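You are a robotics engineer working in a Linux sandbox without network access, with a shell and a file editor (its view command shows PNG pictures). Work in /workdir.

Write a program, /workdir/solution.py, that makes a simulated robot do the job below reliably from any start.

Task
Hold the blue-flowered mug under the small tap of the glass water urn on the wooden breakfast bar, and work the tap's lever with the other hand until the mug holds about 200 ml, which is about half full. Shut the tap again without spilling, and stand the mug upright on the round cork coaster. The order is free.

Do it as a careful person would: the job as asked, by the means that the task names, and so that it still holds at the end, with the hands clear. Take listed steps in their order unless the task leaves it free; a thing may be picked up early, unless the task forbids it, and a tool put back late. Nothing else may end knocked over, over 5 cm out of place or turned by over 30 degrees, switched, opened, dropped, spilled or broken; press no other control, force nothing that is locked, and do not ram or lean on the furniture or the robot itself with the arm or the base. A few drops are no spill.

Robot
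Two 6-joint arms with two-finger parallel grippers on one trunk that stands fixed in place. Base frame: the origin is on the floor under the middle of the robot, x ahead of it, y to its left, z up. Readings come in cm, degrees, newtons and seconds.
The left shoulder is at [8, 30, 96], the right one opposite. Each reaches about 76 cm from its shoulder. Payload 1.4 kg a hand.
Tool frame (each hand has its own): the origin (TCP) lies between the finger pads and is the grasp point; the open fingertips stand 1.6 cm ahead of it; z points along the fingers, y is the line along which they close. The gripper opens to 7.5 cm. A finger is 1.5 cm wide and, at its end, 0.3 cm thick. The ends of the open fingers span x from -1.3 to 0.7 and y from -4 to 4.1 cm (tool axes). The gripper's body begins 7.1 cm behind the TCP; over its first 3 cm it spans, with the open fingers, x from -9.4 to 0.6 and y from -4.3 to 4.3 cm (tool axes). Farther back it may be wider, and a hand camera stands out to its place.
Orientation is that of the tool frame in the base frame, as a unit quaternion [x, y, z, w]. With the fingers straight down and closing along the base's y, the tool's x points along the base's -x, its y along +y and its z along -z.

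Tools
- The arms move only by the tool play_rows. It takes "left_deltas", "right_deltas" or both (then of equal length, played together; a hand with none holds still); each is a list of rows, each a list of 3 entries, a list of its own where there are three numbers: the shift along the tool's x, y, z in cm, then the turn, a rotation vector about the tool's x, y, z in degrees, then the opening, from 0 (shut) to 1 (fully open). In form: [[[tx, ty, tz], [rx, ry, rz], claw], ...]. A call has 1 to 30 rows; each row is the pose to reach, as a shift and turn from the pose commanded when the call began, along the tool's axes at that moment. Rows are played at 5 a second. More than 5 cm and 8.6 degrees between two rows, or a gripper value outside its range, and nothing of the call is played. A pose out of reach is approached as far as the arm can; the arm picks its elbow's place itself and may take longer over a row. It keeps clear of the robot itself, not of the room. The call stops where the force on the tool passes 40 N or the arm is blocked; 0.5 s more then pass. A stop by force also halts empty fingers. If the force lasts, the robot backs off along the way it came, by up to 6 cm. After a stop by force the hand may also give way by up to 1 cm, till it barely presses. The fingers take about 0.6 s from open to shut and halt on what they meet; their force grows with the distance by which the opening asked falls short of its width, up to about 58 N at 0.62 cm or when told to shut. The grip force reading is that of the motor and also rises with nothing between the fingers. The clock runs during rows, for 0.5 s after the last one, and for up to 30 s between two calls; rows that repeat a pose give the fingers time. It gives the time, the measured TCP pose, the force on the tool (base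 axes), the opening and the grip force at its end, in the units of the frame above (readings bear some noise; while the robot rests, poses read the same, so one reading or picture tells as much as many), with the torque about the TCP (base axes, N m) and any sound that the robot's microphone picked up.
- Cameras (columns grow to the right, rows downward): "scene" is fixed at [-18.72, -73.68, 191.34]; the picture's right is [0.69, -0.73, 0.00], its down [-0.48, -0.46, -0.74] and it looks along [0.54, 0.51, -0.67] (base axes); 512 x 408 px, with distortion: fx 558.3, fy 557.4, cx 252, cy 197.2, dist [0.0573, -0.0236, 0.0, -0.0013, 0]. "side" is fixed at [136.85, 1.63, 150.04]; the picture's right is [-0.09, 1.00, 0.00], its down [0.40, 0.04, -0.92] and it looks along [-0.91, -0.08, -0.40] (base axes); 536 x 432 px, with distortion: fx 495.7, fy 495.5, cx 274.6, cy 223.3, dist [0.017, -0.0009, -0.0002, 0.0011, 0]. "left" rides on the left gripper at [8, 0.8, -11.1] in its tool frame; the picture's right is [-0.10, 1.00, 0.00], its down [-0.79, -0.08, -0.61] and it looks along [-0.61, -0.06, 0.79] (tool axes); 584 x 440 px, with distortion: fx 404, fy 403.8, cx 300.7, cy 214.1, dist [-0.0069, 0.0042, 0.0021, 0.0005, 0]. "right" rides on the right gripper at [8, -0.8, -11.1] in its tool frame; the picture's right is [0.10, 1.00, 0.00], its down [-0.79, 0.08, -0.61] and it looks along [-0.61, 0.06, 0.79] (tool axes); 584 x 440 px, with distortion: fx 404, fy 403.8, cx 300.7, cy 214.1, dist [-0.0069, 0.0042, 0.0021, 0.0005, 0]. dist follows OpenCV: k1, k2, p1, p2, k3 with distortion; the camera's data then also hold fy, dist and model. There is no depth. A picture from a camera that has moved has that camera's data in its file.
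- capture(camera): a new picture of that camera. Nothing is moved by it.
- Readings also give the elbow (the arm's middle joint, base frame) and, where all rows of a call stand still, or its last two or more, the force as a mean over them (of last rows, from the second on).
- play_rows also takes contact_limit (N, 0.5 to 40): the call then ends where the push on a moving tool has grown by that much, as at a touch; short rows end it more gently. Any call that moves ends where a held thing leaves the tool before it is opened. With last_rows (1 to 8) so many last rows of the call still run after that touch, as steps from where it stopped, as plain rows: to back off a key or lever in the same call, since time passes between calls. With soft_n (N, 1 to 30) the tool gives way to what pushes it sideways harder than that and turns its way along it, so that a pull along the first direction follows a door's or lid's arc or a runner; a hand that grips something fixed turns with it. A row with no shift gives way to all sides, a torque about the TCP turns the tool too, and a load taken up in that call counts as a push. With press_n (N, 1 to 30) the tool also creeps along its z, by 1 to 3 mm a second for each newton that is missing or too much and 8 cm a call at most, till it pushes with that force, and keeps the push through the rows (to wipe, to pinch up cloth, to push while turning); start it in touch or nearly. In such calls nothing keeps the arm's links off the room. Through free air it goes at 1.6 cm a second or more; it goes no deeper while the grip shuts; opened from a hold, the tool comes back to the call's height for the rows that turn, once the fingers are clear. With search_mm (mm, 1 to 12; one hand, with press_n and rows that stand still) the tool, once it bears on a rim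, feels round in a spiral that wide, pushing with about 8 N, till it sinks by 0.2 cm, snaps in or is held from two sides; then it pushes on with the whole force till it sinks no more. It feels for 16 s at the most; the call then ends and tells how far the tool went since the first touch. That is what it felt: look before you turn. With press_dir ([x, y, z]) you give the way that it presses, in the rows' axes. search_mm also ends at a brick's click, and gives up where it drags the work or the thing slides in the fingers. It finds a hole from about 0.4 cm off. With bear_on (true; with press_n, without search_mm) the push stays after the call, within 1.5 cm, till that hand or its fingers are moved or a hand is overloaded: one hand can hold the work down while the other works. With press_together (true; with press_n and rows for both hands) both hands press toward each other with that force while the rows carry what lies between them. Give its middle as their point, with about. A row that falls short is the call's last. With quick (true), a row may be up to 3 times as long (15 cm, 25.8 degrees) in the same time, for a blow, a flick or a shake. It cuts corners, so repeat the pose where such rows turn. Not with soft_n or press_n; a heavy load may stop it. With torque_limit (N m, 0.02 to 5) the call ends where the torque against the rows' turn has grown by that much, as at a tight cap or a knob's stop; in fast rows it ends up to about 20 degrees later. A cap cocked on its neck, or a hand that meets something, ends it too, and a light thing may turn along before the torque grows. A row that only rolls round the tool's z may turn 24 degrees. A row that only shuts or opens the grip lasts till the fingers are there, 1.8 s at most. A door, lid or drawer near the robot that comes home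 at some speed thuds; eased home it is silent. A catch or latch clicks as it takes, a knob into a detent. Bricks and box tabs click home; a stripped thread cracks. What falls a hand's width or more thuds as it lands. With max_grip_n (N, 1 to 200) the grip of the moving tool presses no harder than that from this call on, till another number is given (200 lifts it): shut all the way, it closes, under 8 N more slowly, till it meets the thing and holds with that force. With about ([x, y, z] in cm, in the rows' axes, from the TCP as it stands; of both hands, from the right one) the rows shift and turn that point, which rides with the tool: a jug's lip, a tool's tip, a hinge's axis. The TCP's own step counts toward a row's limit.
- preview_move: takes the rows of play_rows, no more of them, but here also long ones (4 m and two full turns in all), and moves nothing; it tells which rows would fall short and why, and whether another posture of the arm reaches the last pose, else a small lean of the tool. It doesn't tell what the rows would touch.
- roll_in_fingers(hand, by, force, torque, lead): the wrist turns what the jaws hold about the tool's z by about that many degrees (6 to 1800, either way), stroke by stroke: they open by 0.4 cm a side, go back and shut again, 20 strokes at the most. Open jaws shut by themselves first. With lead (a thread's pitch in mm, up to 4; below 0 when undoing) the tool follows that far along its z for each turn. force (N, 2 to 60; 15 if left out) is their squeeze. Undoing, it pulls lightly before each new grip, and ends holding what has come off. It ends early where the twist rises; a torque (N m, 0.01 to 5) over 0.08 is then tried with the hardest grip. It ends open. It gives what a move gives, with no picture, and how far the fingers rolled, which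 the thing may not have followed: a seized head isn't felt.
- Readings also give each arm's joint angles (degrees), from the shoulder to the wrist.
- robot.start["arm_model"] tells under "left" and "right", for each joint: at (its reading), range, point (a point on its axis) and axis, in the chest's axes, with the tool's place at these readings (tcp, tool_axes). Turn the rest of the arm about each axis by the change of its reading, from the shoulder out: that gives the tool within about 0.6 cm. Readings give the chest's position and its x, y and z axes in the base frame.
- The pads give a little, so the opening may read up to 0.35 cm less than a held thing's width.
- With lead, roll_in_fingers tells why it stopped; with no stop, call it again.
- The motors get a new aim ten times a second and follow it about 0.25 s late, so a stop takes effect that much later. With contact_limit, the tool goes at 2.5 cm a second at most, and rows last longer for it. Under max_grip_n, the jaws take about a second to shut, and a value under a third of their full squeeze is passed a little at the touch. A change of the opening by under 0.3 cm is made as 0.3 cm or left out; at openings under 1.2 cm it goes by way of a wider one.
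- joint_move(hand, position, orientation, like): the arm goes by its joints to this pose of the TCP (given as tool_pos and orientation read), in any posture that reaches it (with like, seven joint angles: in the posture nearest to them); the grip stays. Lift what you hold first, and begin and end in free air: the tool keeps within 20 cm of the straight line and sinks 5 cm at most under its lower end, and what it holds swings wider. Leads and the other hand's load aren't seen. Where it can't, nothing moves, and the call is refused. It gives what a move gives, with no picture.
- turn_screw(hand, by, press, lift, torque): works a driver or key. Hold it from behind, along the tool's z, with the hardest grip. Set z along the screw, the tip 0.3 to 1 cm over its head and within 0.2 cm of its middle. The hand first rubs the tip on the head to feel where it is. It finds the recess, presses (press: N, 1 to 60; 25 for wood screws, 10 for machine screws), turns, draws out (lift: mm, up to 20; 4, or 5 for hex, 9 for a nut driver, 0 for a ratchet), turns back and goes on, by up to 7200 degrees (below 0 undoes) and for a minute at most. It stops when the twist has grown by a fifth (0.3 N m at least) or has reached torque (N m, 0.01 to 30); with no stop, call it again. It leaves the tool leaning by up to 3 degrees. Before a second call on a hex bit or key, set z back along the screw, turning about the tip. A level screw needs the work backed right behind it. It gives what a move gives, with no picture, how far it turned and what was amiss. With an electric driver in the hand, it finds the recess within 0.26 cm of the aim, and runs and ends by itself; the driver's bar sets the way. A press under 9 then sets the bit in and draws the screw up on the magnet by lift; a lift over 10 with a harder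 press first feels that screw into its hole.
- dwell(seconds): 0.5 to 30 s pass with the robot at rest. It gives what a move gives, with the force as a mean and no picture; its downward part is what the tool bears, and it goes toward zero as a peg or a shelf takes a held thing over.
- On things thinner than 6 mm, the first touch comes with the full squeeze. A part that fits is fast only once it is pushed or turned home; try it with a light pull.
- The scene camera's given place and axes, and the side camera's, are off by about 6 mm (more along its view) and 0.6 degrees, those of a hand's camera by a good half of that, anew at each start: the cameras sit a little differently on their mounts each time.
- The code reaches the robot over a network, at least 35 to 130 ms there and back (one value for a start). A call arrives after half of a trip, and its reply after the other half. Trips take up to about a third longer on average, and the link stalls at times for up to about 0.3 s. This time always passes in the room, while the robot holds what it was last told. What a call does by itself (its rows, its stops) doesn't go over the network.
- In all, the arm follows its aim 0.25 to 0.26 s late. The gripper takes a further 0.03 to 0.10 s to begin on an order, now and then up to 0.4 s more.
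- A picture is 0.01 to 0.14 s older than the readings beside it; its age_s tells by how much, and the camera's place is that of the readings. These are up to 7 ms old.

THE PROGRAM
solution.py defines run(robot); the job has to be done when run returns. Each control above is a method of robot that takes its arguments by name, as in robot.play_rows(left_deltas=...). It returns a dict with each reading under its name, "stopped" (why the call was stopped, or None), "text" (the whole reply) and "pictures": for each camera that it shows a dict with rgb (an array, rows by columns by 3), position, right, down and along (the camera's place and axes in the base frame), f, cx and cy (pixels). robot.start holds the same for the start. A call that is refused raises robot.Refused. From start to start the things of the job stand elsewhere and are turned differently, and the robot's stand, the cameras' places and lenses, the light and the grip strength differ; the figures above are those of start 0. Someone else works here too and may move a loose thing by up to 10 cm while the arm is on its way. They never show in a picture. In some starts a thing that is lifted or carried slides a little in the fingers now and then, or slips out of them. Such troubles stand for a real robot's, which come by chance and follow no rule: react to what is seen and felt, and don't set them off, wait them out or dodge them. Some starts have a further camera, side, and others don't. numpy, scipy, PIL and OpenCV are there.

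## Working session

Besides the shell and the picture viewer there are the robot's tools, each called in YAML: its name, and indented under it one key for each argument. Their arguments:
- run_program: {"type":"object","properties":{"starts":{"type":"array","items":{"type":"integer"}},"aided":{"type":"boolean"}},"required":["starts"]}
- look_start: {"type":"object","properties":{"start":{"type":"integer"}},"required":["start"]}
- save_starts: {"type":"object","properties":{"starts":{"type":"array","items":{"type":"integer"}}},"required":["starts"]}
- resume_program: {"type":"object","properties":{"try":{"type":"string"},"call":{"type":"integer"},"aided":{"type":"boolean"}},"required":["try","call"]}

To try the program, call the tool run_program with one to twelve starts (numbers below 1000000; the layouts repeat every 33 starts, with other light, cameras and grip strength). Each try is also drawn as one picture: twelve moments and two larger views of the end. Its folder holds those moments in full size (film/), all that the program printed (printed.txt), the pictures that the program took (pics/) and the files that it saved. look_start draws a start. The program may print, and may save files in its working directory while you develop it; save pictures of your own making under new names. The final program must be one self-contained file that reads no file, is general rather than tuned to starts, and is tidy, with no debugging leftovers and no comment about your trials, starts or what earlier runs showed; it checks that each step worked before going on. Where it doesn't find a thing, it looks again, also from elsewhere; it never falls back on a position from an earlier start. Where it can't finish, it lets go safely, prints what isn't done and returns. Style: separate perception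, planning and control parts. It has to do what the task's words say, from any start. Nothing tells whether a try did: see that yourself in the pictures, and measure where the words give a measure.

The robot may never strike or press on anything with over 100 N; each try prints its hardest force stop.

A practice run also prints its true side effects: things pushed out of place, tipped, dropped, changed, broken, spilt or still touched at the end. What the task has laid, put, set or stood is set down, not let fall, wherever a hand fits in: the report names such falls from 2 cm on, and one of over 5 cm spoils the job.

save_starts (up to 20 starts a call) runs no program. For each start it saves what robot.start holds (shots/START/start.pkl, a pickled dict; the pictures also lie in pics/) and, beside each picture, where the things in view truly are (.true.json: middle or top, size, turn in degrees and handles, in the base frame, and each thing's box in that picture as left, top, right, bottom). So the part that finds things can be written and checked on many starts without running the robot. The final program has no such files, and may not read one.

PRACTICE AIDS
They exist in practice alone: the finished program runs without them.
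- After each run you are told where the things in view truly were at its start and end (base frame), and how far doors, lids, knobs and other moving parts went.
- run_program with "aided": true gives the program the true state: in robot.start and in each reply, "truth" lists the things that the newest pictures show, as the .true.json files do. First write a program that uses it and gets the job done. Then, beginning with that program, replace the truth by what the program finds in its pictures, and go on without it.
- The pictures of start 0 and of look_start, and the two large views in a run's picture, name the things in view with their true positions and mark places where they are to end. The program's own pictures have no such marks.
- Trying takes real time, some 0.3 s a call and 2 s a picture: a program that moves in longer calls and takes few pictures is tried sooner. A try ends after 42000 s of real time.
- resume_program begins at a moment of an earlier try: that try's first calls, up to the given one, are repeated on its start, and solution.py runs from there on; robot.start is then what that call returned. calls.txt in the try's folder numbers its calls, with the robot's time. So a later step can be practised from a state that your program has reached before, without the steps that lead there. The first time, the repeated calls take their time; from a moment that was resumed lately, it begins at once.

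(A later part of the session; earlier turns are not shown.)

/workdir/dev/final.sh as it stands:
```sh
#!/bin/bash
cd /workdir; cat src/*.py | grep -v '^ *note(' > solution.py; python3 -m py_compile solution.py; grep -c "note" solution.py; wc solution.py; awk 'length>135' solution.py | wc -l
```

```bash
cd /workdir && cat src/10_geometry.py src/20_views.py
```

```text
"""Fill the mug at the urn's tap and stand it on the coaster.

Parts: geometry, perception, planning, control, and the job itself.
Lengths are in cm, angles in degrees, volumes in ml, all in the base frame.
"""
import itertools
from collections import Counter
from contextlib import suppress
from dataclasses import dataclass, replace
from functools import partial

import cv2
import numpy as np
from scipy import ndimage, sparse
from scipy.optimize import least_squares
from scipy.sparse.csgraph import dijkstra
from scipy.spatial.distance import cdist
from scipy.spatial.transform import Rotation

SIDES = ("left", "right")
UP = np.array([0.0, 0.0, 1.0])


class Trouble(Exception):
    """A step of the job did not work."""


class NoWay(Trouble):
    """No move to some place could be planned."""


# =====================================================================
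# Geometry
# =====================================================================

def unit(v):
    return v / np.linalg.norm(v, axis=-1, keepdims=True)


def wrap(angle):
    return (angle + 180.0) % 360.0 - 180.0


def bearing(v):
    return float(np.degrees(np.arctan2(v[1], v[0])))


def level(angle):
    """Level unit vector(s) with the given bearing."""
    a = np.radians(angle)
    return np.stack([np.cos(a), np.sin(a), np.zeros_like(a)], -1)


def turn(axis, angle):
    """Rotation matrix (or matrices) about the axis numbered 0, 1 or 2."""
    a = np.radians(angle)
    i, j = (axis + 1) % 3, (axis + 2) % 3
    r = np.zeros(np.shape(a) + (3, 3))
    r[..., axis, axis] = 1.0
    r[..., i, i] = r[..., j, j] = np.cos(a)
    r[..., j, i] = np.sin(a)
    r[..., i, j] = -np.sin(a)
    return r


def frame(origin=(0.0, 0.0, 0.0), axes=np.eye(3)):
    """A pose (or poses) as a 4 x 4 matrix."""
    t = np.zeros(np.broadcast_shapes(np.shape(origin)[:-1], np.shape(axes)[:-2]) + (4, 4))
    t[..., :3, :3], t[..., :3, 3], t[..., 3, 3] = axes, origin, 1.0
    return t


def nudge(six):
    """The pose given by a rotation vector and a shift."""
    return frame(six[3:], Rotation.from_rotvec(six[:3], degrees=True).as_matrix())


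def inverse(t):
    return frame(-t[:3, :3].T @ t[:3, 3], t[:3, :3].T)


def carry(t, points):
    return np.asarray(points, float) @ t[:3, :3].T + t[:3, 3]


def shifted(t, by):
    return frame(t[..., :3, 3] + by, t[..., :3, :3])


def drawn_back(t, cm):
    return t @ frame((0, 0, -cm))


def grid(xs, ys):
    """A level sheet of points."""
    return np.stack(np.meshgrid(xs, ys, [0.0], indexing="ij"), -1)[:, :, 0]


def rotvec(r):
    return Rotation.from_matrix(r).as_rotvec(degrees=True)


def apart(a, b):
    """Distance and angle between two poses."""
    cosine = (np.trace(a[:3, :3].T @ b[:3, :3]) - 1) / 2
    return np.linalg.norm(a[:3, 3] - b[:3, 3]), np.degrees(np.arccos(np.clip(cosine, -1, 1)))


def between(a, b, cm, degrees):
    """Evenly spaced poses after a, up to b."""
    far, angle = apart(a, b)
    n = int(np.ceil(max(far / cm, angle / degrees, 1e-6)))
    swing = rotvec(a[:3, :3].T @ b[:3, :3])
    return [frame(a[:3, 3] + (b - a)[:3, 3] * s, a[:3, :3] @ Rotation.from_rotvec(swing * s, degrees=True).as_matrix())
            for s in np.arange(1, n + 1) / n]


def smoothed(corners, cm, degrees, width):
    """Poses along a way through the corners, which are rounded over some rows; it begins and ends gently."""
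    poses = [corners[0]] * width + [pose for a, b in zip(corners, corners[1:]) for pose in between(a, b, cm, degrees)]
    poses = ndimage.uniform_filter1d(np.array(poses + [corners[-1]] * (width // 2)), width, 0, mode="nearest")[width // 2 + 1:]
    return list(frame(poses[:, :3, 3], Rotation.from_matrix(poses[:, :3, :3]).as_matrix()))


def hand_axes(heading, pitch, roll=0.0):
    """Tool axes; pitch 0 is fingers down and 90 is level along the heading."""
    return turn(2, heading) @ turn(1, 180.0 - pitch) @ turn(2, roll)


class Arm:
    """Kinematics of one arm: yaw, shoulder, elbow, wrist pitch, wrist swing and roll."""

    STIFFNESS = np.array([140.0, 140.0, 140.0, 17.5, 17.5, 17.5])  # N cm per degree
    WIDEST_SWING = 82.0  # at 90 the wrist's other two joints line up

    def __init__(self, start, side):
        model = start["arm_model"][side]
        chest = np.array(start["chest position"])
        point, axis = np.array(model["point"]) + chest, np.array(model["axis"])
        along = np.linalg.lstsq(np.c_[axis[6], -axis[5]], point[5] - point[6], rcond=None)[0][0]
        wrist = point[6] + along * axis[6]
        self.base = np.r_[point[0, :2], point[1, 2]]
        self.jut = np.linalg.norm(point[1] - self.base)
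        self.links = np.linalg.norm(np.diff([point[1], point[3], point[4], wrist], axis=0), axis=1)
        self.tool = np.array(model["tool_axes"]) @ (model["tcp"] + chest - wrist)
        first = self.joints(frame(model["tcp"] + chest, np.array(model["tool_axes"]).T))
        ranges, at = np.array(model["range"])[[0, 1, 3, 4, 5, 6]], np.array(model["at"])[[0, 1, 3, 4, 5, 6]]
        self.limits = ranges + (first - at)[:, None]
        for k, either_way in ((0, np.abs(ranges[0]).min()), (4, self.WIDEST_SWING), (5, np.abs(ranges[5]).min())):
            self.limits[k] = -either_way, either_way
        self.offsets = np.zeros(6)  # true minus read joint angles
        self.bend = np.zeros(6)  # what a load adds to them

    def joints(self, pose):
        """Joint angles for a pose; out of reach, the elbow's angle turns negative."""
        r = pose[..., :3, :3]
        wrist = pose[..., :3, 3] - r @ self.tool - self.base
        yaw = np.degrees(np.arctan2(wrist[..., 1], wrist[..., 0]))
        r = turn(2, -yaw) @ r
        pitch = np.arctan2(r[..., 0, 2], r[..., 2, 2]) % (2 * np.pi)
        swing = np.arcsin(np.clip(r[..., 1, 2], -1, 1))
        roll = np.arctan2(r[..., 1, 0], r[..., 1, 1])
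        a, b, c = self.links
        out = np.hypot(wrist[..., 0], wrist[..., 1]) - self.jut - c * np.sin(pitch)
        high = wrist[..., 2] - c * np.cos(pitch)
        cosine = (out ** 2 + high ** 2 - a * a - b * b) / (2 * a * b)
        elbow, short = np.arccos(np.clip(cosine, -1, 1)), np.sqrt(2 * np.maximum(cosine - 1, 0))
        shoulder = np.arctan2(out, high) - np.arctan2(b * np.sin(elbow), a + b * np.cos(elbow))
        return np.stack([yaw, *np.degrees([shoulder, elbow - short, pitch - shoulder - elbow, swing, roll])], -1)

    def skeleton(self, q):
        """Shoulder, elbow, end of the forearm and middle of the wrist."""
        out = level(q[..., 0])
        points = [self.base + self.jut * out]
        for length, slope in zip(self.links, np.moveaxis(np.radians(np.cumsum(q[..., 1:4], -1)), -1, 0)):
            points.append(points[-1] + length * (np.sin(slope)[..., None] * out + np.cos(slope)[..., None] * UP))
        return np.stack(points, -2)

    def pose(self, q):
        r = turn(2, q[..., 0]) @ turn(1, q[..., 1:4].sum(-1)) @ turn(0, -q[..., 4]) @ turn(2, q[..., 5])
        return frame(self.skeleton(q)[..., -1, :] + r @ self.tool, r)

    def balls(self, q, gap):
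        """Centres and radii of balls that cover the fingers (the first six), the hand and the forearm."""
        hand = [(x, s * (gap / 2 + y), z, r) for x, y, z, r in ((0, 0, 0.7, 0.9), (-1, 0.2, -1.5, 1.6), (-2.2, 0.8, -4.6, 2.7))
                for s in (-1, 1)]
        hand += [(x, s * max(2.2, gap / 2), -8.0, 2.9) for x in (-2.2, -6.6) for s in (-1, 1)]
        hand = np.array(hand + [(8.6, 0, -11.9, 2.0), (4, 0, -12, 1.5), (-4.4, 0, -12, 3.6), (-4.4, 0, -16.6, 4.0)])
        pose, bones = self.pose(q), self.skeleton(q)
        elbow, end, wrist = (bones[..., k:k + 1, :] for k in (1, 2, 3))
        motor = wrist + 7.0 * np.cross(unit(wrist - end), level(q[..., :1] + 90))
        forearm = elbow + (end - elbow) * np.linspace(0, 1, 6)[:, None]
        centres = hand[:, :3] @ np.swapaxes(pose[..., :3, :3], -1, -2) + pose[..., None, :3, 3]
        return np.concatenate([centres, motor, forearm], -2), np.r_[hand[:, 3], 4.2, 6.0, np.full(5, 4.3)]

    def true(self, read):
        """The tool's true pose for one that is read."""
        q = self.joints(read)
        return self.pose(q + self.offsets + self.bend) @ inverse(self.pose(q)) @ read

    def attainable(self, pose):
        """The nearest pose within reach, at the same height: the wrist gives up some turn, a stretched arm some distance."""
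        for _ in range(3):
            q = self.joints(pose)
            if self.slack(q) > 2:
                break
            nearer = self.joints(shifted(pose, -np.arange(0, 15, 0.1)[:, None] * level(q[0])))
            q = nearer[np.argmax(nearer[:, 2] > 14)]
            place = self.pose(q)[:3, 3]
            q[3:] = (np.clip(q - self.offsets, self.limits[:, 0] + 1.5, self.limits[:, 1] - 1.5) + self.offsets)[3:]
            pose = frame(place, self.pose(q)[:3, :3])
        return pose

    def as_read(self, q):
        """The pose to command for true joint angles, kept within the arm's reach."""
        low = np.maximum(self.limits[:, 0] + 0.5, (-180, -180, 4, -180, -180, -180))
        return self.pose(np.clip(q - self.offsets - self.bend, low, self.limits[:, 1] - 0.5))

    def friction(self, q):
        """Degrees by which each joint trails its command."""
        stretch = np.hypot(*(self.skeleton(q)[-1] - self.base)[:2])
        return np.array([0.35, 0.017 * stretch, 0.55, 0.4, 0.4, 0.3])

    def sag(self, pose, weight, centre):
        """Joint angles to add to a command so that the arm bears a weight that acts at a point of the tool frame."""
        heights = (self.pose(self.joints(pose) + 0.01 * np.eye(7, 6, -1)) @ np.r_[centre, 1.0])[:, 2]
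        return weight * (heights[1:] - heights[0]) / np.radians(0.01) / self.STIFFNESS

    def slack(self, q):
        """Degrees left to the nearest joint limit; a stretched elbow and a wrist right over the shoulder count as limits."""
        q = q - self.offsets
        room = np.minimum(q - self.limits[:, 0], self.limits[:, 1] - q).min(-1)
        out = np.linalg.norm((self.skeleton(q)[..., -1, :] - self.base)[..., :2], axis=-1)
        spare = np.sign(q[..., 2]) * self.links[:2].sum() * (1 - np.cos(np.radians(q[..., 2]) / 2))
        return np.min([room, 4 * spare, 2 * (out - 7.0)], 0)


# =====================================================================
# Perception: pictures and outlines
# =====================================================================

def read_pose(reading, side):
    return frame(reading[f"{side}_tool_pos"], Rotation.from_quat(reading[f"{side}_orientation"]).as_matrix())


def sample(image, pixels):
    """Interpolated values of an image at an array of pixels."""
    return ndimage.map_coordinates(image, [pixels[..., 1], pixels[..., 0]], order=1, mode="nearest")


def ramp(values, zero, one):
    return np.clip((values - zero) / (one - zero), 0, 1)


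def gripper_hulls(gap):
    """Corners of convex parts that cover the fingers and the gripper's body, in the tool frame."""
    finger = np.array([(0.7, 0, 1.6), (-0.7, 0, 1.6), (0.7, 0.2, 1.6), (-2.6, 0, -1.0), (0.8, 0, -7.0),
                       (-6.3, 0, -7.0), (0.8, 2.6, -7.0), (0.8, 2.4, -5.6)]) + (0, gap / 2, 0)
    body = np.array(list(itertools.product((-9.4, 0.6), (-4.6, 4.6), (-6.9, -9.0))))
    return [finger, finger * (1, -1, 1), body]


class View:
    """A picture with the pose of the camera that took it."""

    def __init__(self, name, picture):
        self.name = name
        self.tool = self.gap = None
        self.rgb = np.ascontiguousarray(picture["rgb"])
        axes = Rotation.from_matrix(np.c_[picture["right"], picture["down"], picture["along"]]).as_matrix()
        self.given = self.pose = frame(picture["position"], axes)
        self.lens = np.array([[picture["f"], 0, picture["cx"]], [0, picture.get("fy", picture["f"]), picture["cy"]], [0, 0, 1]])
        self.dist = np.array(picture.get("dist", np.zeros(5)), float)
        self.range = np.zeros(self.rgb.shape[:2], np.float32)
        self.range[2:-2, 2:-2] = np.inf
        logs = np.log(cv2.GaussianBlur(self.rgb.astype(np.float32), (0, 0), 0.7) + 20)
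        self.light, self.blue = logs.mean(2), logs[..., 2]
        self.cool = logs[..., 2] - logs[..., 0]
        self.green = 2 * logs[..., 1] - logs[..., 0] - logs[..., 2]
        navy = ramp(ndimage.gaussian_filter(self.cool + 2 * self.green, 1.0), 0.25, 0.5) * ramp(self.light, 4.8, 4.5)
        self.china = ramp(self.cool, -0.42, -0.07) * (1 - navy)
        self.flowers = ramp(self.cool, 0.2, 0.4) * (1 - navy)

    @property
    def eye(self):
        return self.pose[:3, 3]

    def project(self, points):
        """Pixels of points; those behind the camera fall far outside the picture."""
        v = (np.asarray(points, float) - self.eye) @ self.pose[:3, :3]
        depth = np.maximum(v[..., 2], 1e-3)
        x, y = np.clip(v[..., 0] / depth, -1.5, 1.5), np.clip(v[..., 1] / depth, -1.5, 1.5)
        k1, k2, p1, p2, k3 = self.dist
        r2 = np.minimum(x * x + y * y, 1.5)
        gain = 1 + r2 * (k1 + r2 * (k2 + r2 * k3))
        u = x * gain + 2 * p1 * x * y + p2 * (r2 + 2 * x * x)
        w = y * gain + p1 * (r2 + 2 * y * y) + 2 * p2 * x * y
        return np.stack([self.lens[0, 0] * u + self.lens[0, 2], self.lens[1, 1] * w + self.lens[1, 2]], -1)

    def sights(self, pixels):
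        """Unit rays through pixels, in the camera's axes."""
        flat = cv2.undistortPoints(np.asarray(pixels, float).reshape(-1, 1, 2), self.lens, self.dist)[:, 0]
        return unit(np.c_[flat, np.ones(len(flat))])

    def locate(self, points):
        """Pixels of points, and which of them lie in the picture and are not hidden."""
        pixels = self.project(points)
        u, w = (np.clip(np.rint(pixels[..., k]), 0, self.range.shape[1 - k] - 1).astype(int) for k in (0, 1))
        return pixels, self.range[w, u] > np.linalg.norm(points - self.eye, axis=-1)

    def values(self, channel, points):
        """A channel's values at points, with 0 where they are not shown, and which are shown."""
        pixels, shown = self.locate(points)
        return sample(getattr(self, channel), pixels) * shown, shown

    def shadow(self, corners, margin=1):
        """The pixels that a convex body covers."""
        mask = np.zeros(self.range.shape, np.uint8)
        hull = cv2.convexHull(np.rint(self.project(corners)).astype(np.int32))
        cv2.fillConvexPoly(mask, hull, 1)
        return cv2.polylines(mask, [hull], True, 1, margin) > 0

    def cover(self, corners, beyond, margin=3):
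        """Notes that a convex body hides what lies beyond some distance."""
        if ((corners - self.eye) @ self.pose[:3, 2]).min() > 0.5:
            self.range[self.shadow(corners, margin) & (self.range > beyond)] = beyond

    def cover_balls(self, centres, radii):
        for centre, radius in zip(centres, radii):
            axes = np.linalg.svd((centre - self.eye)[None])[2][[1, 2, 0]]
            self.cover(centre + radius * level(np.arange(0, 360, 30)) @ axes, np.linalg.norm(centre - self.eye))


@dataclass
class Edges:
    """Points on an outline, its direction there, the way out of the thing, and which points can be seen."""
    points: np.ndarray
    along: np.ndarray
    out: np.ndarray
    seen: np.ndarray

    @staticmethod
    def join(parts):
        return Edges(*(np.concatenate([getattr(p, name) for p in parts]) for name in ("points", "along", "out", "seen")))

    @staticmethod
    def line(a, b, out, count, seen=True):
        a, b = np.asarray(a, float), np.asarray(b, float)
        points = a + (b - a) * ((np.arange(count) + 0.5) / count)[:, None]
        return Edges(points, np.tile(unit(b - a), (count, 1)), np.tile(out, (count, 1)), np.full(count, seen))

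    @staticmethod
    def ring(radius, height, bearings):
        out = level(bearings)
        return Edges(radius * out + height * UP, level(bearings + 90), out, np.ones(len(out), bool))

    @staticmethod
    def rod(a, b, radius, eye, count):
        """Both flanks of a round rod, as seen from the eye."""
        a, b = np.asarray(a, float), np.asarray(b, float)
        across = unit(np.cross(b - a, eye - a))
        return Edges.join([Edges.line(a + radius * out, b + radius * out, out, count) for out in (across, -across)])

    def moved(self, pose):
        return Edges(carry(pose, self.points), self.along @ pose[:3, :3].T, self.out @ pose[:3, :3].T, self.seen)


def edge_profiles(view, edges, contrast, steps):
    """The outline's pixels, its outward normals, and the edge strength at steps of half a pixel along those."""
    pixels = view.project(edges.points)
    along = view.project(edges.points + 0.02 * edges.along) - pixels
    normals = unit(np.c_[along[:, 1], -along[:, 0]] + 1e-9)
    normals *= np.where(((view.project(edges.points + 0.02 * edges.out) - pixels) * normals).sum(1) < 0, -1, 1)[:, None]
    spots = pixels[:, None] + np.arange(steps[0] - 1, steps[-1] + 1.25, 0.5)[:, None] * normals[:, None]
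    sideways = normals[:, None, ::-1] * (1, -1)

    def drop(channel):
        image = getattr(view, channel)
        profile = (sample(image, spots - sideways) + sample(image, spots + sideways)) / 2
        return profile[:, :-4] - profile[:, 4:]

    return pixels, normals, np.clip(contrast(drop), 0, 4)


def fit_outline(views, outline, contrast, spread, searched=(), reaches=(0.7, 0.5, 0.3, 0.2, 0.15), masked=True):
    """Adjusts parameters from zero till outline(parameters, view) lies on edges in the pictures.

    contrast(drop) rates an edge from drop(channel), a channel's fall on the way out; 1 is a clear edge.
    The searched parameters are first tried over twice their spread. The reaches are search widths in cm.
    Returns the parameters, the share of the visible outline that lies on an edge, and how many of its points are visible.
    """
    spread = np.asarray(spread, float)

    def measure(x, reach):
        for view in views:
            edges = outline(x, view)
            seen = edges.seen & (view.locate(edges.points)[1] | (not masked))
            if seen.sum() >= 4:
                per_cm = view.lens[0, 0] / np.linalg.norm(edges.points[seen].mean(0) - view.eye)
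                wide = int(np.clip(np.ceil(reach * per_cm), 3, 120))
                steps = np.arange(-wide, wide + 0.25, 0.5)
                pixels, normals, strength = edge_profiles(view, edges, contrast, steps)
                moves = [view.project(outline(x + 1e-3 * d, view).points) - pixels for d in np.diag(spread)]
                yield 1e3 * np.stack([(m * normals).sum(1) for m in moves], 1)[seen], steps, strength[seen], per_cm

    x = np.zeros(len(spread))
    if searched:
        guesses = np.array(list(itertools.product(*(np.arange(-2, 2.1, 0.2) if k in searched else [0] for k in range(len(x))))))
        votes = -1.5 * (guesses ** 2).sum(1)
        for slopes, steps, strength, per_cm in measure(x, 4.0):
            strength = ndimage.maximum_filter1d(np.minimum(strength, 1), 2 * int(0.25 * per_cm) + 3, 1)
            index = np.clip(np.rint(2 * (slopes @ guesses.T - steps[0])), 0, len(steps) - 1).astype(int)
            votes += np.take_along_axis(strength, index, 1).sum(0)
        x = guesses[votes.argmax()] * spread
    share, count = 0.0, 0
    for reach in reaches:
        rows = []
        for slopes, steps, strength, per_cm in measure(x, reach):
            best = (np.sqrt(strength) * np.exp(-0.5 * (steps / steps[-1]) ** 2)).argmax(1)
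            near = strength ** 2 * (np.abs(steps - steps[best, None]) <= 1.5) + 1e-9
            rows.append((slopes, (near * steps).sum(1) / near.sum(1), np.minimum(strength[np.arange(len(best)), best], 1),
                         np.full(len(best), max(0.25 * steps[-1], 0.06 * per_cm, 1.0))))
        if not rows:
            return x, 0.0, 0
        slopes, gaps, weights, scales = map(np.concatenate, zip(*rows))
        step = np.zeros(len(x))
        for widen in (3, 2, 1, 1, 1):
            w = weights / (1 + ((gaps - slopes @ step) / (scales * widen)) ** 2) ** 2 / (2 * scales) ** 2
            step = np.linalg.solve((slopes.T * w) @ slopes + np.eye(len(x)), slopes.T @ (w * gaps) - x / spread)
        x = x + step * spread
        share, count = float(np.mean(weights * (np.abs(gaps - slopes @ step) < 1.5 * scales))), len(gaps)
    return x, share, count
```

```bash
cd /workdir && cat src/25_rig.py src/30_bar.py src/35_mug.py src/40_urn.py
```

```text
# =====================================================================
# Perception: self-calibration
# =====================================================================

FINGER_BACK = np.array([(0.65, 0.0, 1.52), (0.65, 0.18, 1.52), (0.8, 0.36, 0.0), (0.8, 0.72, -1.7), (0.8, 1.56, -3.6)])
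FINGER_EDGE = np.array([(-0.6, 0.0, 1.52), (-1.3, 0.0, 0.8), (-2.57, 0.0, -1.0), (-4.1, 0.0, -3.5)])


def finger_outline(gap):
    """The fingers' outline as the hand's own camera sees it, in the tool frame."""
    parts = [Edges.line(a, b, (0, 1, 0.5), 8) for a, b in zip(FINGER_BACK[1:], FINGER_BACK[2:])]
    parts += [Edges.line(a, b, (0, -1, 0), 8, seen=gap > 6) for a, b in zip(FINGER_EDGE, FINGER_EDGE[1:])]
    parts.append(Edges.line(FINGER_BACK[0], FINGER_BACK[1], (0, 0, 1), 3))
    finger = Edges.join(parts).moved(frame((0, gap / 2, 0)))
    return Edges.join([finger, finger.moved(np.diag([1.0, -1.0, 1.0, 1.0]))])


def matched_sights(views):
    """Rays to the same spots in pairs of views, as (first view, second view, rays, rays)."""
    sift = cv2.SIFT_create(1800, contrastThreshold=0.015, enable_precise_upscale=True)
    found = []
    for view in views:
        mask = cv2.erode(np.isinf(view.range).astype(np.uint8), np.ones((15, 15), np.uint8))
        spots, codes = sift.detectAndCompute(cv2.cvtColor(view.rgb, cv2.COLOR_RGB2GRAY), mask)
        found.append((view.sights([s.pt for s in spots]), np.sqrt(codes / codes.sum(1, keepdims=True)))
                     if len(spots) > 20 else None)
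    pairs = []
    for a, b in itertools.combinations([k for k, f in enumerate(found) if f], 2):
        if np.linalg.norm(views[a].eye - views[b].eye) < 2:
            continue
        alike = found[a][1] @ found[b][1].T
        best = alike.argmax(1)
        gaps = np.sqrt(np.maximum(2 - 2 * np.partition(alike, -2, axis=1)[:, -2:], 0))
        keep = (gaps[:, 1] < 0.78 * gaps[:, 0]) & (alike.argmax(0)[best] == np.arange(len(best)))
        first, second = found[a][0][keep], found[b][0][best[keep]]
        if len(first) < 12:
            continue
        _, agree = cv2.findEssentialMat(first[:, :2] / first[:, 2:], second[:, :2] / second[:, 2:], np.eye(3),
                                        cv2.RANSAC, 0.999, 0.003)
        if agree is not None and agree.sum() >= 11:
            pick = np.flatnonzero(agree)
            pick = pick[np.linspace(0, len(pick) - 1, min(len(pick), 80)).astype(int)]
            pairs.append((a, b, first[pick], second[pick]))
    return pairs


class Rig:
    """The arms' joint offsets and the cameras' mounting errors, found from the robot's own pictures."""

    JOINT_SPREAD = (0.8, 0.5, 0.6, 3.0, 3.0, 4.0)
    HAND_SPREAD = (0.25, 0.25, 0.25, 0.2, 0.2, 0.4)
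    FIXED_SPREAD = (0.4, 0.4, 0.4, 0.4, 0.4, 0.7)

    def __init__(self, start):
        self.arms = {side: Arm(start, side) for side in SIDES}
        self.mounts = {name: np.zeros(6) for name in start["pictures"]}
        self.seats = {side: inverse(read_pose(start, side)) @ View(side, start["pictures"][side]).given for side in SIDES}

    def camera(self, side):
        """The pose of a hand's camera in its tool frame."""
        return self.seats[side] @ nudge(self.mounts[side])

    def view(self, name, picture, gap=None):
        view = View(name, picture)
        if name in SIDES:
            view.tool, view.gap = view.given @ inverse(self.seats[name]), gap
        self.place(view)
        if name in SIDES:
            for part in gripper_hulls(gap):
                view.cover(carry(self.arms[name].true(view.tool), part), 0.0, 12)
        return view

    def place(self, view):
        if view.tool is None:
            view.pose = view.given @ nudge(self.mounts[view.name])
        else:
            view.pose = self.arms[view.name].true(view.tool) @ self.camera(view.name)
        return view

    def see_fingers(self, side, views):
        """How far a hand's camera is shifted on its mount, from where it sees the fingers."""
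        def outline(shift, view):
            edges = finger_outline(7.5 if view.gap > 6 else 0.0)
            return edges.moved(view.pose @ inverse(self.seats[side] @ frame(shift)))

        shift, share, _ = fit_outline([v for v in views if v.name == side], outline, lambda drop: -drop("light") / 0.25,
                                      self.HAND_SPREAD[3:], reaches=(0.8, 0.6, 0.4, 0.2, 0.1), masked=False)
        return shift if share > 0.25 else None

    def calibrate(self, views, pairs):
        """Fits the errors; returns how many matched spots of each hand's camera agree with the fit."""
        names = list(self.mounts)
        spread = np.concatenate([self.JOINT_SPREAD] * 2
                                + [self.HAND_SPREAD if n in SIDES else self.FIXED_SPREAD for n in names])
        a, b = (np.concatenate([[p[k]] * len(p[2]) for p in pairs]) for k in (0, 1))
        first, second = (np.vstack([p[k] for p in pairs]) for k in (2, 3))
        shifts = {side: self.see_fingers(side, views) for side in SIDES}
        tips = {side: carry(inverse(self.seats[side] @ frame(shift)), (0, 0, 0))
                for side, shift in shifts.items() if shift is not None}

        def misses(x):
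            x = x.reshape(-1, 6)
            for side, offsets in zip(SIDES, x):
                self.arms[side].offsets = offsets
            self.mounts = dict(zip(names, x[2:]))
            poses = np.array([self.place(view).pose for view in views])
            ra, rb = np.einsum("nij,nj->ni", poses[a, :3, :3], first), np.einsum("nij,nj->ni", poses[b, :3, :3], second)
            line = unit(poses[b, :3, 3] - poses[a, :3, 3])
            ca, cb = np.cross(line, ra), np.cross(line, rb)
            return 400 * (ca * rb).sum(1) / np.sqrt((ca * ca + cb * cb).sum(1) + 1e-6)

        def cost(x, scale):
            e = misses(x) / scale
            seen = [(inverse(self.camera(side))[:3, 3] - tip) / 0.03 for side, tip in tips.items()]
            return np.concatenate([0.3 * np.sign(e) * np.sqrt(np.log1p(e * e)), x / spread, *seen])

        x = np.zeros(len(spread))
        for scale in (16, 5, 1.5):
            x = least_squares(cost, x, args=(scale,), x_scale=spread, max_nfev=12).x
        good = np.abs(misses(x)) < 2
        of = np.array([view.name for view in views])
        return {side: int((good & (of[a] == side) & (of[b] == side)).sum()) for side in SIDES}


# =====================================================================
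# Perception: the bar and the coaster
# =====================================================================

BAR_WIDTH = 56.0
COASTER_RADIUS, COASTER_HEIGHT = 4.55, 0.7


@dataclass
class Bar:
    """The bar's top. Its frame has x pointing out over the near end, y along that end, and z = 0 on the top."""
    pose: np.ndarray

    @property
    def top(self):
        return self.pose[2, 3]

    def inset(self, points):
        """How far inside the top's edges points lie."""
        local = carry(inverse(self.pose), points)
        return np.minimum(-local[..., 0], BAR_WIDTH / 2 - np.abs(local[..., 1]))

    def sheet(self, step, length=48.0):
        """Points that cover the near part of the top."""
        return carry(self.pose, grid(np.arange(-length, 0, step), np.arange(-BAR_WIDTH / 2, BAR_WIDTH / 2, step)))


def matched_spots(views, pairs):
    """Where the matched rays cross."""
    spots = []
    for a, b, first, second in pairs:
        ra, rb = first @ views[a].pose[:3, :3].T, second @ views[b].pose[:3, :3].T
        normal, line = np.cross(ra, rb), views[b].eye - views[a].eye
        sine = np.linalg.norm(normal, axis=1) + 1e-9
        far = (np.cross(line, rb) * normal).sum(1) / sine ** 2
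        spots.append((views[a].eye + far[:, None] * ra)[(sine > 0.15) & (np.abs(normal @ line) < 0.3 * sine) & (far > 10)])
    return np.vstack(spots)


def laid_flat(view, image, points):
    """An image's values at a sheet of points, and where the view shows them."""
    pixels, shown = view.locate(points)
    return cv2.remap(image, pixels.astype(np.float32), None, cv2.INTER_LINEAR), shown


def likeness(views, points, spots):
    """The share of the views in which points have the colour that the spots have there."""
    total = count = np.zeros(points.shape[:2])
    for view in views:
        tone = np.dstack([view.light / 0.35, view.cool / 0.12, view.green / 0.07])
        known, shown = laid_flat(view, tone, spots[None])
        if shown.sum() >= 20:
            found, seen = laid_flat(view, tone, points)
            total = total + seen * np.exp(-0.25 * ((found - np.median(known[shown], 0)) ** 2).sum(-1))
            count = count + seen
    return total / np.maximum(count, 2)


def find_bar(views, pairs):
    """The bar's top is the level on which most matched spots lie, as far as it keeps their colour."""
    spots = matched_spots(views, pairs)
    spots = spots[(spots[:, 0] > 30) & (spots[:, 0] < 85) & (np.abs(spots[:, 1]) < 50) & (spots[:, 2] > 70)]
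    near = np.abs(spots[:, None, 2] - spots[:, 2]) < 0.6
    if len(spots) == 0 or near.sum(1).max() < 40:
        return None
    spots = spots[near[near.sum(1).argmax()]]
    middle = np.median(spots, 0)
    steps = np.arange(-60, 60, 0.5)
    gain = likeness(views, middle + grid(steps, steps), spots) - 0.5
    best = (0.0, None)
    for heading in np.arange(110.0, 250.5, 1.0):
        cells = sample(gain.T, (grid(steps[20:-20], steps)[..., :2] @ turn(2, heading)[:2, :2].T + 60) * 2)
        sums = ndimage.uniform_filter1d(cells.cumsum(0), int(2 * BAR_WIDTH) + 1, 1, mode="nearest")
        sums[60:] -= 0.5 * sums[:-60].copy()
        end, across = np.unravel_index(sums.argmax(), sums.shape)
        if sums[end, across] > best[0]:
            best = (sums[end, across], frame(middle, turn(2, heading)) @ frame((steps[20 + end], steps[across], 0)))
    return Bar(best[1]) if best[0] > 5 else None


def fit_coaster(views, place, spread=0.8):
    """The middle of the coaster's top, if it lies near the place."""
    rim = Edges.ring(COASTER_RADIUS, 0.0, np.arange(0, 360, 6.0))
    shift, share, seen = fit_outline(views, lambda x, view: rim.moved(frame(place + x)), lambda drop: drop("light") / 0.2,
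                                     (spread, spread, 0.2), (0, 1))
    note("   fit_coaster", [v.name for v in views], shift, round(share, 2), seen)
    return place + shift if share > 0.35 and seen >= 20 else None


def find_coaster(views, bar):
    """The coaster is the light brown disc on the bar."""
    places = bar.sheet(0.7, 42.0) + COASTER_HEIGHT * UP
    around = level(np.arange(0, 360, 20.0))
    steps, count = 0.0, 0.0
    for view in views:
        inner, seen = view.values("light", places[:, :, None] + (COASTER_RADIUS - 0.9) * around)
        outer, too = view.values("light", places[:, :, None] + (COASTER_RADIUS + 1.1) * around)
        brown = view.values("china", places[:, :, None] + (COASTER_RADIUS - 0.9) * around)[0] < 0.75
        steps = steps + (seen & too) * np.where(brown, np.clip((inner - outer) / 0.2, -1, 1), -0.3)
        count = count + (seen & too)
    scores = np.sort(steps / np.maximum(count, max(1, len(views) / 5)), -1)[..., :-3].mean(-1)
    note("   find_coaster", scores.max().round(2))
    return fit_coaster(views, places.reshape(-1, 3)[scores.argmax()]) if scores.max() > 0.35 else None


# =====================================================================
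# Perception: the mug and the water in it
# =====================================================================

# The mug's frame has its origin in the middle of the foot and x towards the handle.
MUG_HEIGHT, MUG_FOOT, MUG_RIM, MUG_WALL, MUG_FLOOR = 10.0, 3.08, 4.22, 0.25, 0.65
HANDLE = np.array([(4.3, 0, 8.7), (5.9, 0, 9.15), (7.1, 0, 8.6), (7.75, 0, 7.2), (6.4, 0, 4.1), (3.8, 0, 2.5)])


def mug_radius(height):
    return MUG_FOOT + (MUG_RIM - MUG_FOOT) * height / MUG_HEIGHT


def mug_hull(pose):
    around = level(np.arange(0, 360, 15))
    return carry(pose, np.vstack([MUG_FOOT * around, MUG_RIM * around + MUG_HEIGHT * UP]))


def mug_outline(pose, view):
    """The silhouette of the mug's body."""
    eye = carry(inverse(pose), view.eye)
    facing = bearing(eye)
    half = np.degrees(np.arccos(np.clip(mug_radius(eye[2]) / np.hypot(*eye[:2]), -1, 1)))
    arc = np.linspace(-0.95, 0.95, 20)
    flanks = [Edges.line(MUG_FOOT * out, MUG_RIM * out + MUG_HEIGHT * UP, out, 24)
              for out in level(facing + half * np.array([-1, 1]))]
    foot = Edges.ring(MUG_FOOT, 0.1, facing + arc * half)
    rim = Edges.ring(MUG_RIM, MUG_HEIGHT - 0.1, facing + (180 + arc * (180 - half) if eye[2] > MUG_HEIGHT else arc * half))
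    return Edges.join(flanks + [replace(foot, out=foot.out - 2 * UP), replace(rim, out=rim.out + 3 * UP)]).moved(pose)


def mug_edge(drop):
    return (np.maximum(drop("china"), 0) + np.abs(drop("blue"))) / 0.6 + np.maximum(-drop("green"), 0) / 0.5


def fit_mug(views, pose, tilt=0.1, shifts=(1.0,), height=0.4, strict=False):
    """The mug's pose, if it is near the given one; its handle's bearing is left as it is.

    The best of the fits with each of the shifts as their spread counts.
    A strict fit does not put up with a mug that only overlaps the outline.
    """
    def placed(x):
        return pose @ frame(5 * UP) @ nudge((x[0], x[1], 0, *x[2:])) @ frame(-5 * UP)

    fits = [fit_outline(views, lambda x, view: mug_outline(placed(x), view), mug_edge,
                        (tilt, tilt, shift, shift, height), (2, 3, 4)) for shift in shifts]
    x, share, seen = max(fits, key=lambda fit: fit[1] * fit[2])
    inside = carry(placed(x), 0.8 * mug_hull(frame()) * (1, 1, 0) + np.linspace(1, 9.8, 48)[:, None] * UP)
    china, shown = np.concatenate([view.values("china", inside) for view in views], 1)
    filled = np.minimum(china / 0.4, 1).sum() / max(shown.sum(), 1)
    note("   fit_mug", [v.name for v in views] if len(views) < 4 else len(views), x, round(share, 2), seen, round(filled, 2), shown.sum())
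    return placed(x) if seen >= 20 and filled > (0.92 if strict else 0.85) and share > (0.44 if strict else 0.25) else None


def fit_mug_afar(view, pose):
    """The mug's pose for a camera that may differ by some centimetres from the arm that told the given one."""
    return fit_mug([view], pose, tilt=2.0, shifts=(1.3, 2.0, 2.6), height=1.3, strict=True)


def mug_scores(view, places):
    """How much a view looks like the blue and white mug standing at each of the places."""
    toward = unit((view.eye - places) * (1, 1, 0))[..., None, :]
    across = np.cross(toward, UP)
    heights, offsets = (a.reshape(-1, 1) for a in np.meshgrid([1.5, 3.5, 5.5, 7.5, 9.0], [-0.65, 0.0, 0.65]))
    inside = places[..., None, :] + heights * UP + mug_radius(heights) * (offsets * across + 0.6 * toward)
    heights, offsets = (a.reshape(-1, 1) for a in np.meshgrid([0.5, 3.0, 5.5, 8.0], [-1.35, 1.35]))
    outside = places[..., None, :] + np.concatenate([heights * UP + mug_radius(heights) * offsets * across,
                                                     5.0 * toward + np.array([[-1.5], [1.5]]) * across], -2)
    china, shown = view.values("china", inside)
    beside, clear = view.values("china", outside)
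    flowers = np.minimum(view.values("flowers", inside)[0].mean(-1) / 0.1, 1)
    return 2 * (china - 0.8 * shown).mean(-1) + (0.6 * clear - beside).mean(-1) + 0.4 * flowers


def handle_scores(view, pose, bearings):
    """How much a view shows a handle at each of the bearings, which are counted from the pose's x."""
    line = np.vstack([np.linspace(a, b, 5, endpoint=False) for a, b in zip(HANDLE, HANDLE[1:])])
    points = carry(pose, line @ np.swapaxes(turn(2, bearings), 1, 2))
    across = unit(np.cross(np.gradient(points, axis=1), points - view.eye))
    middle, shown = view.values("china", points)
    beside_body = middle - 0.4 - 0.3 * sum(view.values("china", points + s * across)[0] for s in (-0.75, 0.75))
    light = [view.values("light", points + s * across)[0] for s in (-0.6, -0.15, 0.15, 0.6)]
    ridge = np.clip(np.minimum(light[1] - light[0], light[2] - light[3]) / 0.3, -0.3, 1) - view.values("flowers", points)[0]
    in_front = (points - pose[:3, 3]) @ unit((view.eye - pose[:3, 3]) * (1, 1, 0)) > 3
    over_body = sample(view.shadow(mug_hull(pose)).astype(np.float32), view.project(points)) > 0.5
    return (shown * np.where(over_body, 0.4 * in_front * ridge, beside_body)).mean(1)


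def with_handle(views, pose, trust=0.0):
    """The mug's pose turned to where the views show its handle; trust is how much its present bearing counts."""
    bearings = np.arange(-180.0, 180.0)
    votes = trust * np.exp(-0.5 * (bearings / 15) ** 2)
    for view in views:
        own = fit_mug([view], pose)
        if own is not None:
            votes += ndimage.maximum_filter1d(handle_scores(view, own, bearings), 7, mode="wrap")
    votes = ndimage.gaussian_filter1d(votes, 3.0, mode="wrap")
    best = bearings[votes.argmax()]
    note("   handle", best, votes.max().round(2), votes[np.abs(wrap(bearings - best)) > 25].max().round(2))
    sure = votes.max() > votes[np.abs(wrap(bearings - best)) > 25].max() + 0.12
    return pose @ frame(axes=turn(2, best)) if sure else None


def find_mug(views, bar):
    """The pose of the mug, wherever it stands on the bar."""
    places = bar.sheet(1.0, 42.0) + 0.3 * UP
    scores = sum(mug_scores(view, places) for view in views)
    note("   find_mug", scores.max().round(2))
    pose = fit_mug(views, frame(places.reshape(-1, 3)[scores.argmax()]), shifts=(1.5,)) if scores.max() > 0.7 else None
    return None if pose is None else with_handle(views, pose)


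class Pattern:
    """The flowers on the near side of the mug, by which its slides in the fingers are followed."""

    SPREAD = np.array([4.0, 6.0, 4.0, 0.3, 0.2, 0.3])

    def __init__(self, view, mug):
        heights = np.arange(0.8, 9.7, 0.25)[:, None, None]
        out = level(bearing(carry(inverse(mug), view.eye)) + np.arange(-60, 61, 4.0))
        points = mug_radius(heights) * out + heights * UP
        pixels, shown = view.locate(carry(mug, points))
        self.points, self.tones = points[shown], sample(cv2.GaussianBlur(view.flowers, (0, 0), 4), pixels[shown])

    def follow(self, view, mug, tool):
        """The mug's pose, if it has stayed near the given one in the tool's pinch."""
        image = cv2.GaussianBlur(view.flowers, (0, 0), 4)

        def placed(x):
            return tool @ nudge(x * self.SPREAD) @ inverse(tool) @ mug

        def tones(x):
            return sample(image, view.project(carry(placed(x), self.points)))

        x = least_squares(lambda x: np.r_[3 * (tones(x) - self.tones), x], np.zeros(6), loss="soft_l1", max_nfev=30).x
        alike = np.corrcoef(tones(x), self.tones)[0, 1]
        note("   pattern", x * self.SPREAD, round(alike, 2), len(self.points))
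        return placed(x) if alike > 0.5 else None


def volume_at(height):
    """What the mug holds when the water stands at a height over its foot."""
    a, b = mug_radius(MUG_FLOOR) - 0.6 * MUG_WALL, mug_radius(height) - 0.6 * MUG_WALL
    return np.pi / 3 * (height - MUG_FLOOR) * (a * a + a * b + b * b)


def water_in(view, pose):
    """The volume of water, from the dark, greenish line that its surface draws round the far inner wall."""
    eye = carry(inverse(pose), view.eye)
    heights = np.arange(1.5, 9.6, 0.05)
    out = level(bearing(eye) + 180 + np.linspace(-75, 75, 61))
    z = (heights[:, None] - (mug_radius(heights)[:, None] - MUG_WALL) * (out @ pose[2, :3]))[..., None]
    rings = (mug_radius(z) - MUG_WALL) * out + z * UP
    at_rim = rings + (eye - rings) * (MUG_HEIGHT - z) / (eye[2] - z)
    light, shown = view.values("light", carry(pose, rings))
    green = view.values("green", carry(pose, rings))[0]
    shown &= np.hypot(at_rim[..., 0], at_rim[..., 1]) < MUG_RIM - MUG_WALL - 0.2
    line = light[10:] + light[:-10] - 2 * light[5:-5] + 2 * (green[4:-6] - green[10:])
    shown = shown[10:] & shown[5:-5] & shown[:-10]
    strength = np.array([np.median(row[ok]) if ok.sum() >= 12 else 0.0 for row, ok in zip(line, shown)])
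    clear = (strength == ndimage.maximum_filter1d(strength, 21)) & (strength > max(0.08, 0.55 * strength.max()))
    note("   water", [(round(h, 2), round(s, 2)) for h, s in zip(heights[5:-5].tolist(), strength.tolist()) if s > 0.04 and s == strength[np.abs(heights[5:-5] - h) < 0.5].max()], "lowest", heights[5:-5][shown.sum(1) >= 12][:1])
    return float(volume_at(heights[5:-5][clear][-1] + 0.1)) if clear.any() else None


# =====================================================================
# Perception: the urn and its tap
# =====================================================================

# The urn's frame has its origin on the bar under the lever's pivot and x along the shut lever.
URN_AXIS = np.array([-12.3, 0.0, 0.0])
STAND_RADIUS, STAND_UNDER, STAND_TOP = 9.85, 12.35, 13.85
LEGS = URN_AXIS + 8.0 * level(np.arange(45, 360, 90))
GLASS_RADIUS, GLASS_TOP = 8.75, 25.0
PIPE_HEIGHT, PIPE_RADIUS = 15.8, 0.66
SPOUT = np.array([1.5, 0.0, 13.6])
LEVER_HEIGHT, LEVER_LENGTH, LEVER_RADIUS = 18.15, 4.96, 0.47


def stand_outline(eye):
    facing = bearing(eye - URN_AXIS) + np.linspace(-60, 60, 20)
    parts = [Edges.ring(STAND_RADIUS, z, facing).moved(frame(URN_AXIS)) for z in (STAND_UNDER, STAND_TOP)]
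    for leg in LEGS:
        edges = Edges.rod(leg + 0.5 * UP, leg + STAND_UNDER * UP, 1.05, eye, 8)
        sight = edges.points + (eye - edges.points) * (STAND_UNDER - edges.points[:, 2:]) / (eye[2] - edges.points[:, 2:])
        parts.append(replace(edges, seen=np.hypot(*(sight - URN_AXIS)[:, :2].T) > STAND_RADIUS + 0.3))
    return Edges.join(parts)


def lever_outline(eye, angle):
    lever = level(angle)
    tip = LEVER_LENGTH * lever + LEVER_HEIGHT * UP
    end = 0.3 * unit(np.cross(lever, eye - tip))
    return Edges.join([Edges.rod(tip - 5.2 * lever, tip - 0.3 * lever, LEVER_RADIUS, eye, 16),
                       Edges.line(tip - end, tip + end, lever, 4)])


def tap_outline(eye):
    return Edges.join([lever_outline(eye, 0.0), Edges.rod((-3.2, 0, PIPE_HEIGHT), (-0.9, 0, PIPE_HEIGHT), PIPE_RADIUS, eye, 6),
                       Edges.rod(SPOUT + 0.2 * UP, SPOUT + 1.1 * UP, PIPE_RADIUS, eye, 4)])


def any_edge(drop):
    return np.hypot(drop("light"), drop("cool")) / 0.3


def hide_behind_urn(view, pose):
    around = level(np.arange(0, 360, 15))
    hull = URN_AXIS + np.vstack([STAND_RADIUS * around + STAND_UNDER * UP, GLASS_RADIUS * around + GLASS_TOP * UP])
    view.cover(carry(pose, hull), np.linalg.norm(carry(pose, hull.mean(0)) - view.eye) + 10)


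def fit_urn(views, pose, turned=2.0, shift=1.0, height=0.5):
    """The urn's pose, if it is near the given one."""
    def placed(x):
        return pose @ frame(URN_AXIS / 2) @ frame(x[1:], turn(2, x[0])) @ frame(-URN_AXIS / 2)

    def outline(x, view):
        eye = carry(inverse(placed(x)), view.eye)
        return Edges.join([stand_outline(eye), tap_outline(eye)]).moved(placed(x))

    x, share, seen = fit_outline(views, outline, any_edge, (turned, shift, shift, height), (1, 2, 3))
    note("   fit_urn", [v.name for v in views] if len(views) < 4 else len(views), x, round(share, 2), seen)
    return placed(x) if share > 0.4 and seen >= 40 else None


def lever_angle(view, urn):
    """How far the lever stands open; 0 unless it is seen there clearly better than on its stop."""
    def score(angle):
        edges = lever_outline(carry(inverse(urn), view.eye), angle).moved(urn)
        strength = edge_profiles(view, edges, any_edge, np.arange(-1, 1.1, 0.5))[2]
        return (np.minimum(strength, 2).mean(1) * view.locate(edges.points)[1]).mean()

    angle = max(range(3, 50), key=score)
    note("   lever", angle, score(angle).round(2), max(map(score, range(-2, 3))).round(2))
    return angle if score(angle) > max(map(score, range(-2, 3))) + 0.2 else 0


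def urn_scores(view, places):
    """How much a view looks like the urn, clear water over a wooden stand, with its axis at each of the places."""
    toward = unit((view.eye - places) * (1, 1, 0))[..., None, :]
    angles = np.radians(np.linspace(-65, 65, 7))[:, None]
    out = np.cos(angles) * toward + np.sin(angles) * np.cross(toward, UP)
    score = 0.0
    for radius, height, sign in ((STAND_RADIUS, 13.1, -2), (GLASS_RADIUS, 16.0, 1), (GLASS_RADIUS, 19.0, 0.5),
                                 (GLASS_RADIUS, 22.0, 0.5)):
        china, shown = view.values("china", places[..., None, :] + radius * out + height * UP)
        score = score + sign * (china - 0.65 * shown).mean(-1)
    return score


def find_urn(views, bar):
    """The urn's pose; the search begins with the tap pointing at the bar's near end."""
    places = bar.sheet(1.0)
    scores = sum(urn_scores(view, places) for view in views)
    return fit_urn(views, frame(places.reshape(-1, 3)[scores.argmax()], bar.pose[:3, :3]) @ frame(-URN_AXIS), 4.0, 1.6)
```

```bash
cd /workdir && bash dev/final.sh; awk 'length>128' solution.py | wc -l; python3 -m pyflakes solution.py 2>&1 | head; md5sum solution.py; cp solution.py dev/solution_050.py; ls runs | sed 's/.*start//' | sort -n | uniq | tail -20 | tr '\n' ' '
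```

```text
0
 1864 10922 90096 solution.py
0
0
python3.13: No module named pyflakes
d2c176d4ba2ff0d0400848b1c2b07fe3  solution.py
305 307 311 313 315 316 318 326 330 334 338 342 346 350 354 358 361 365 369 373 
```

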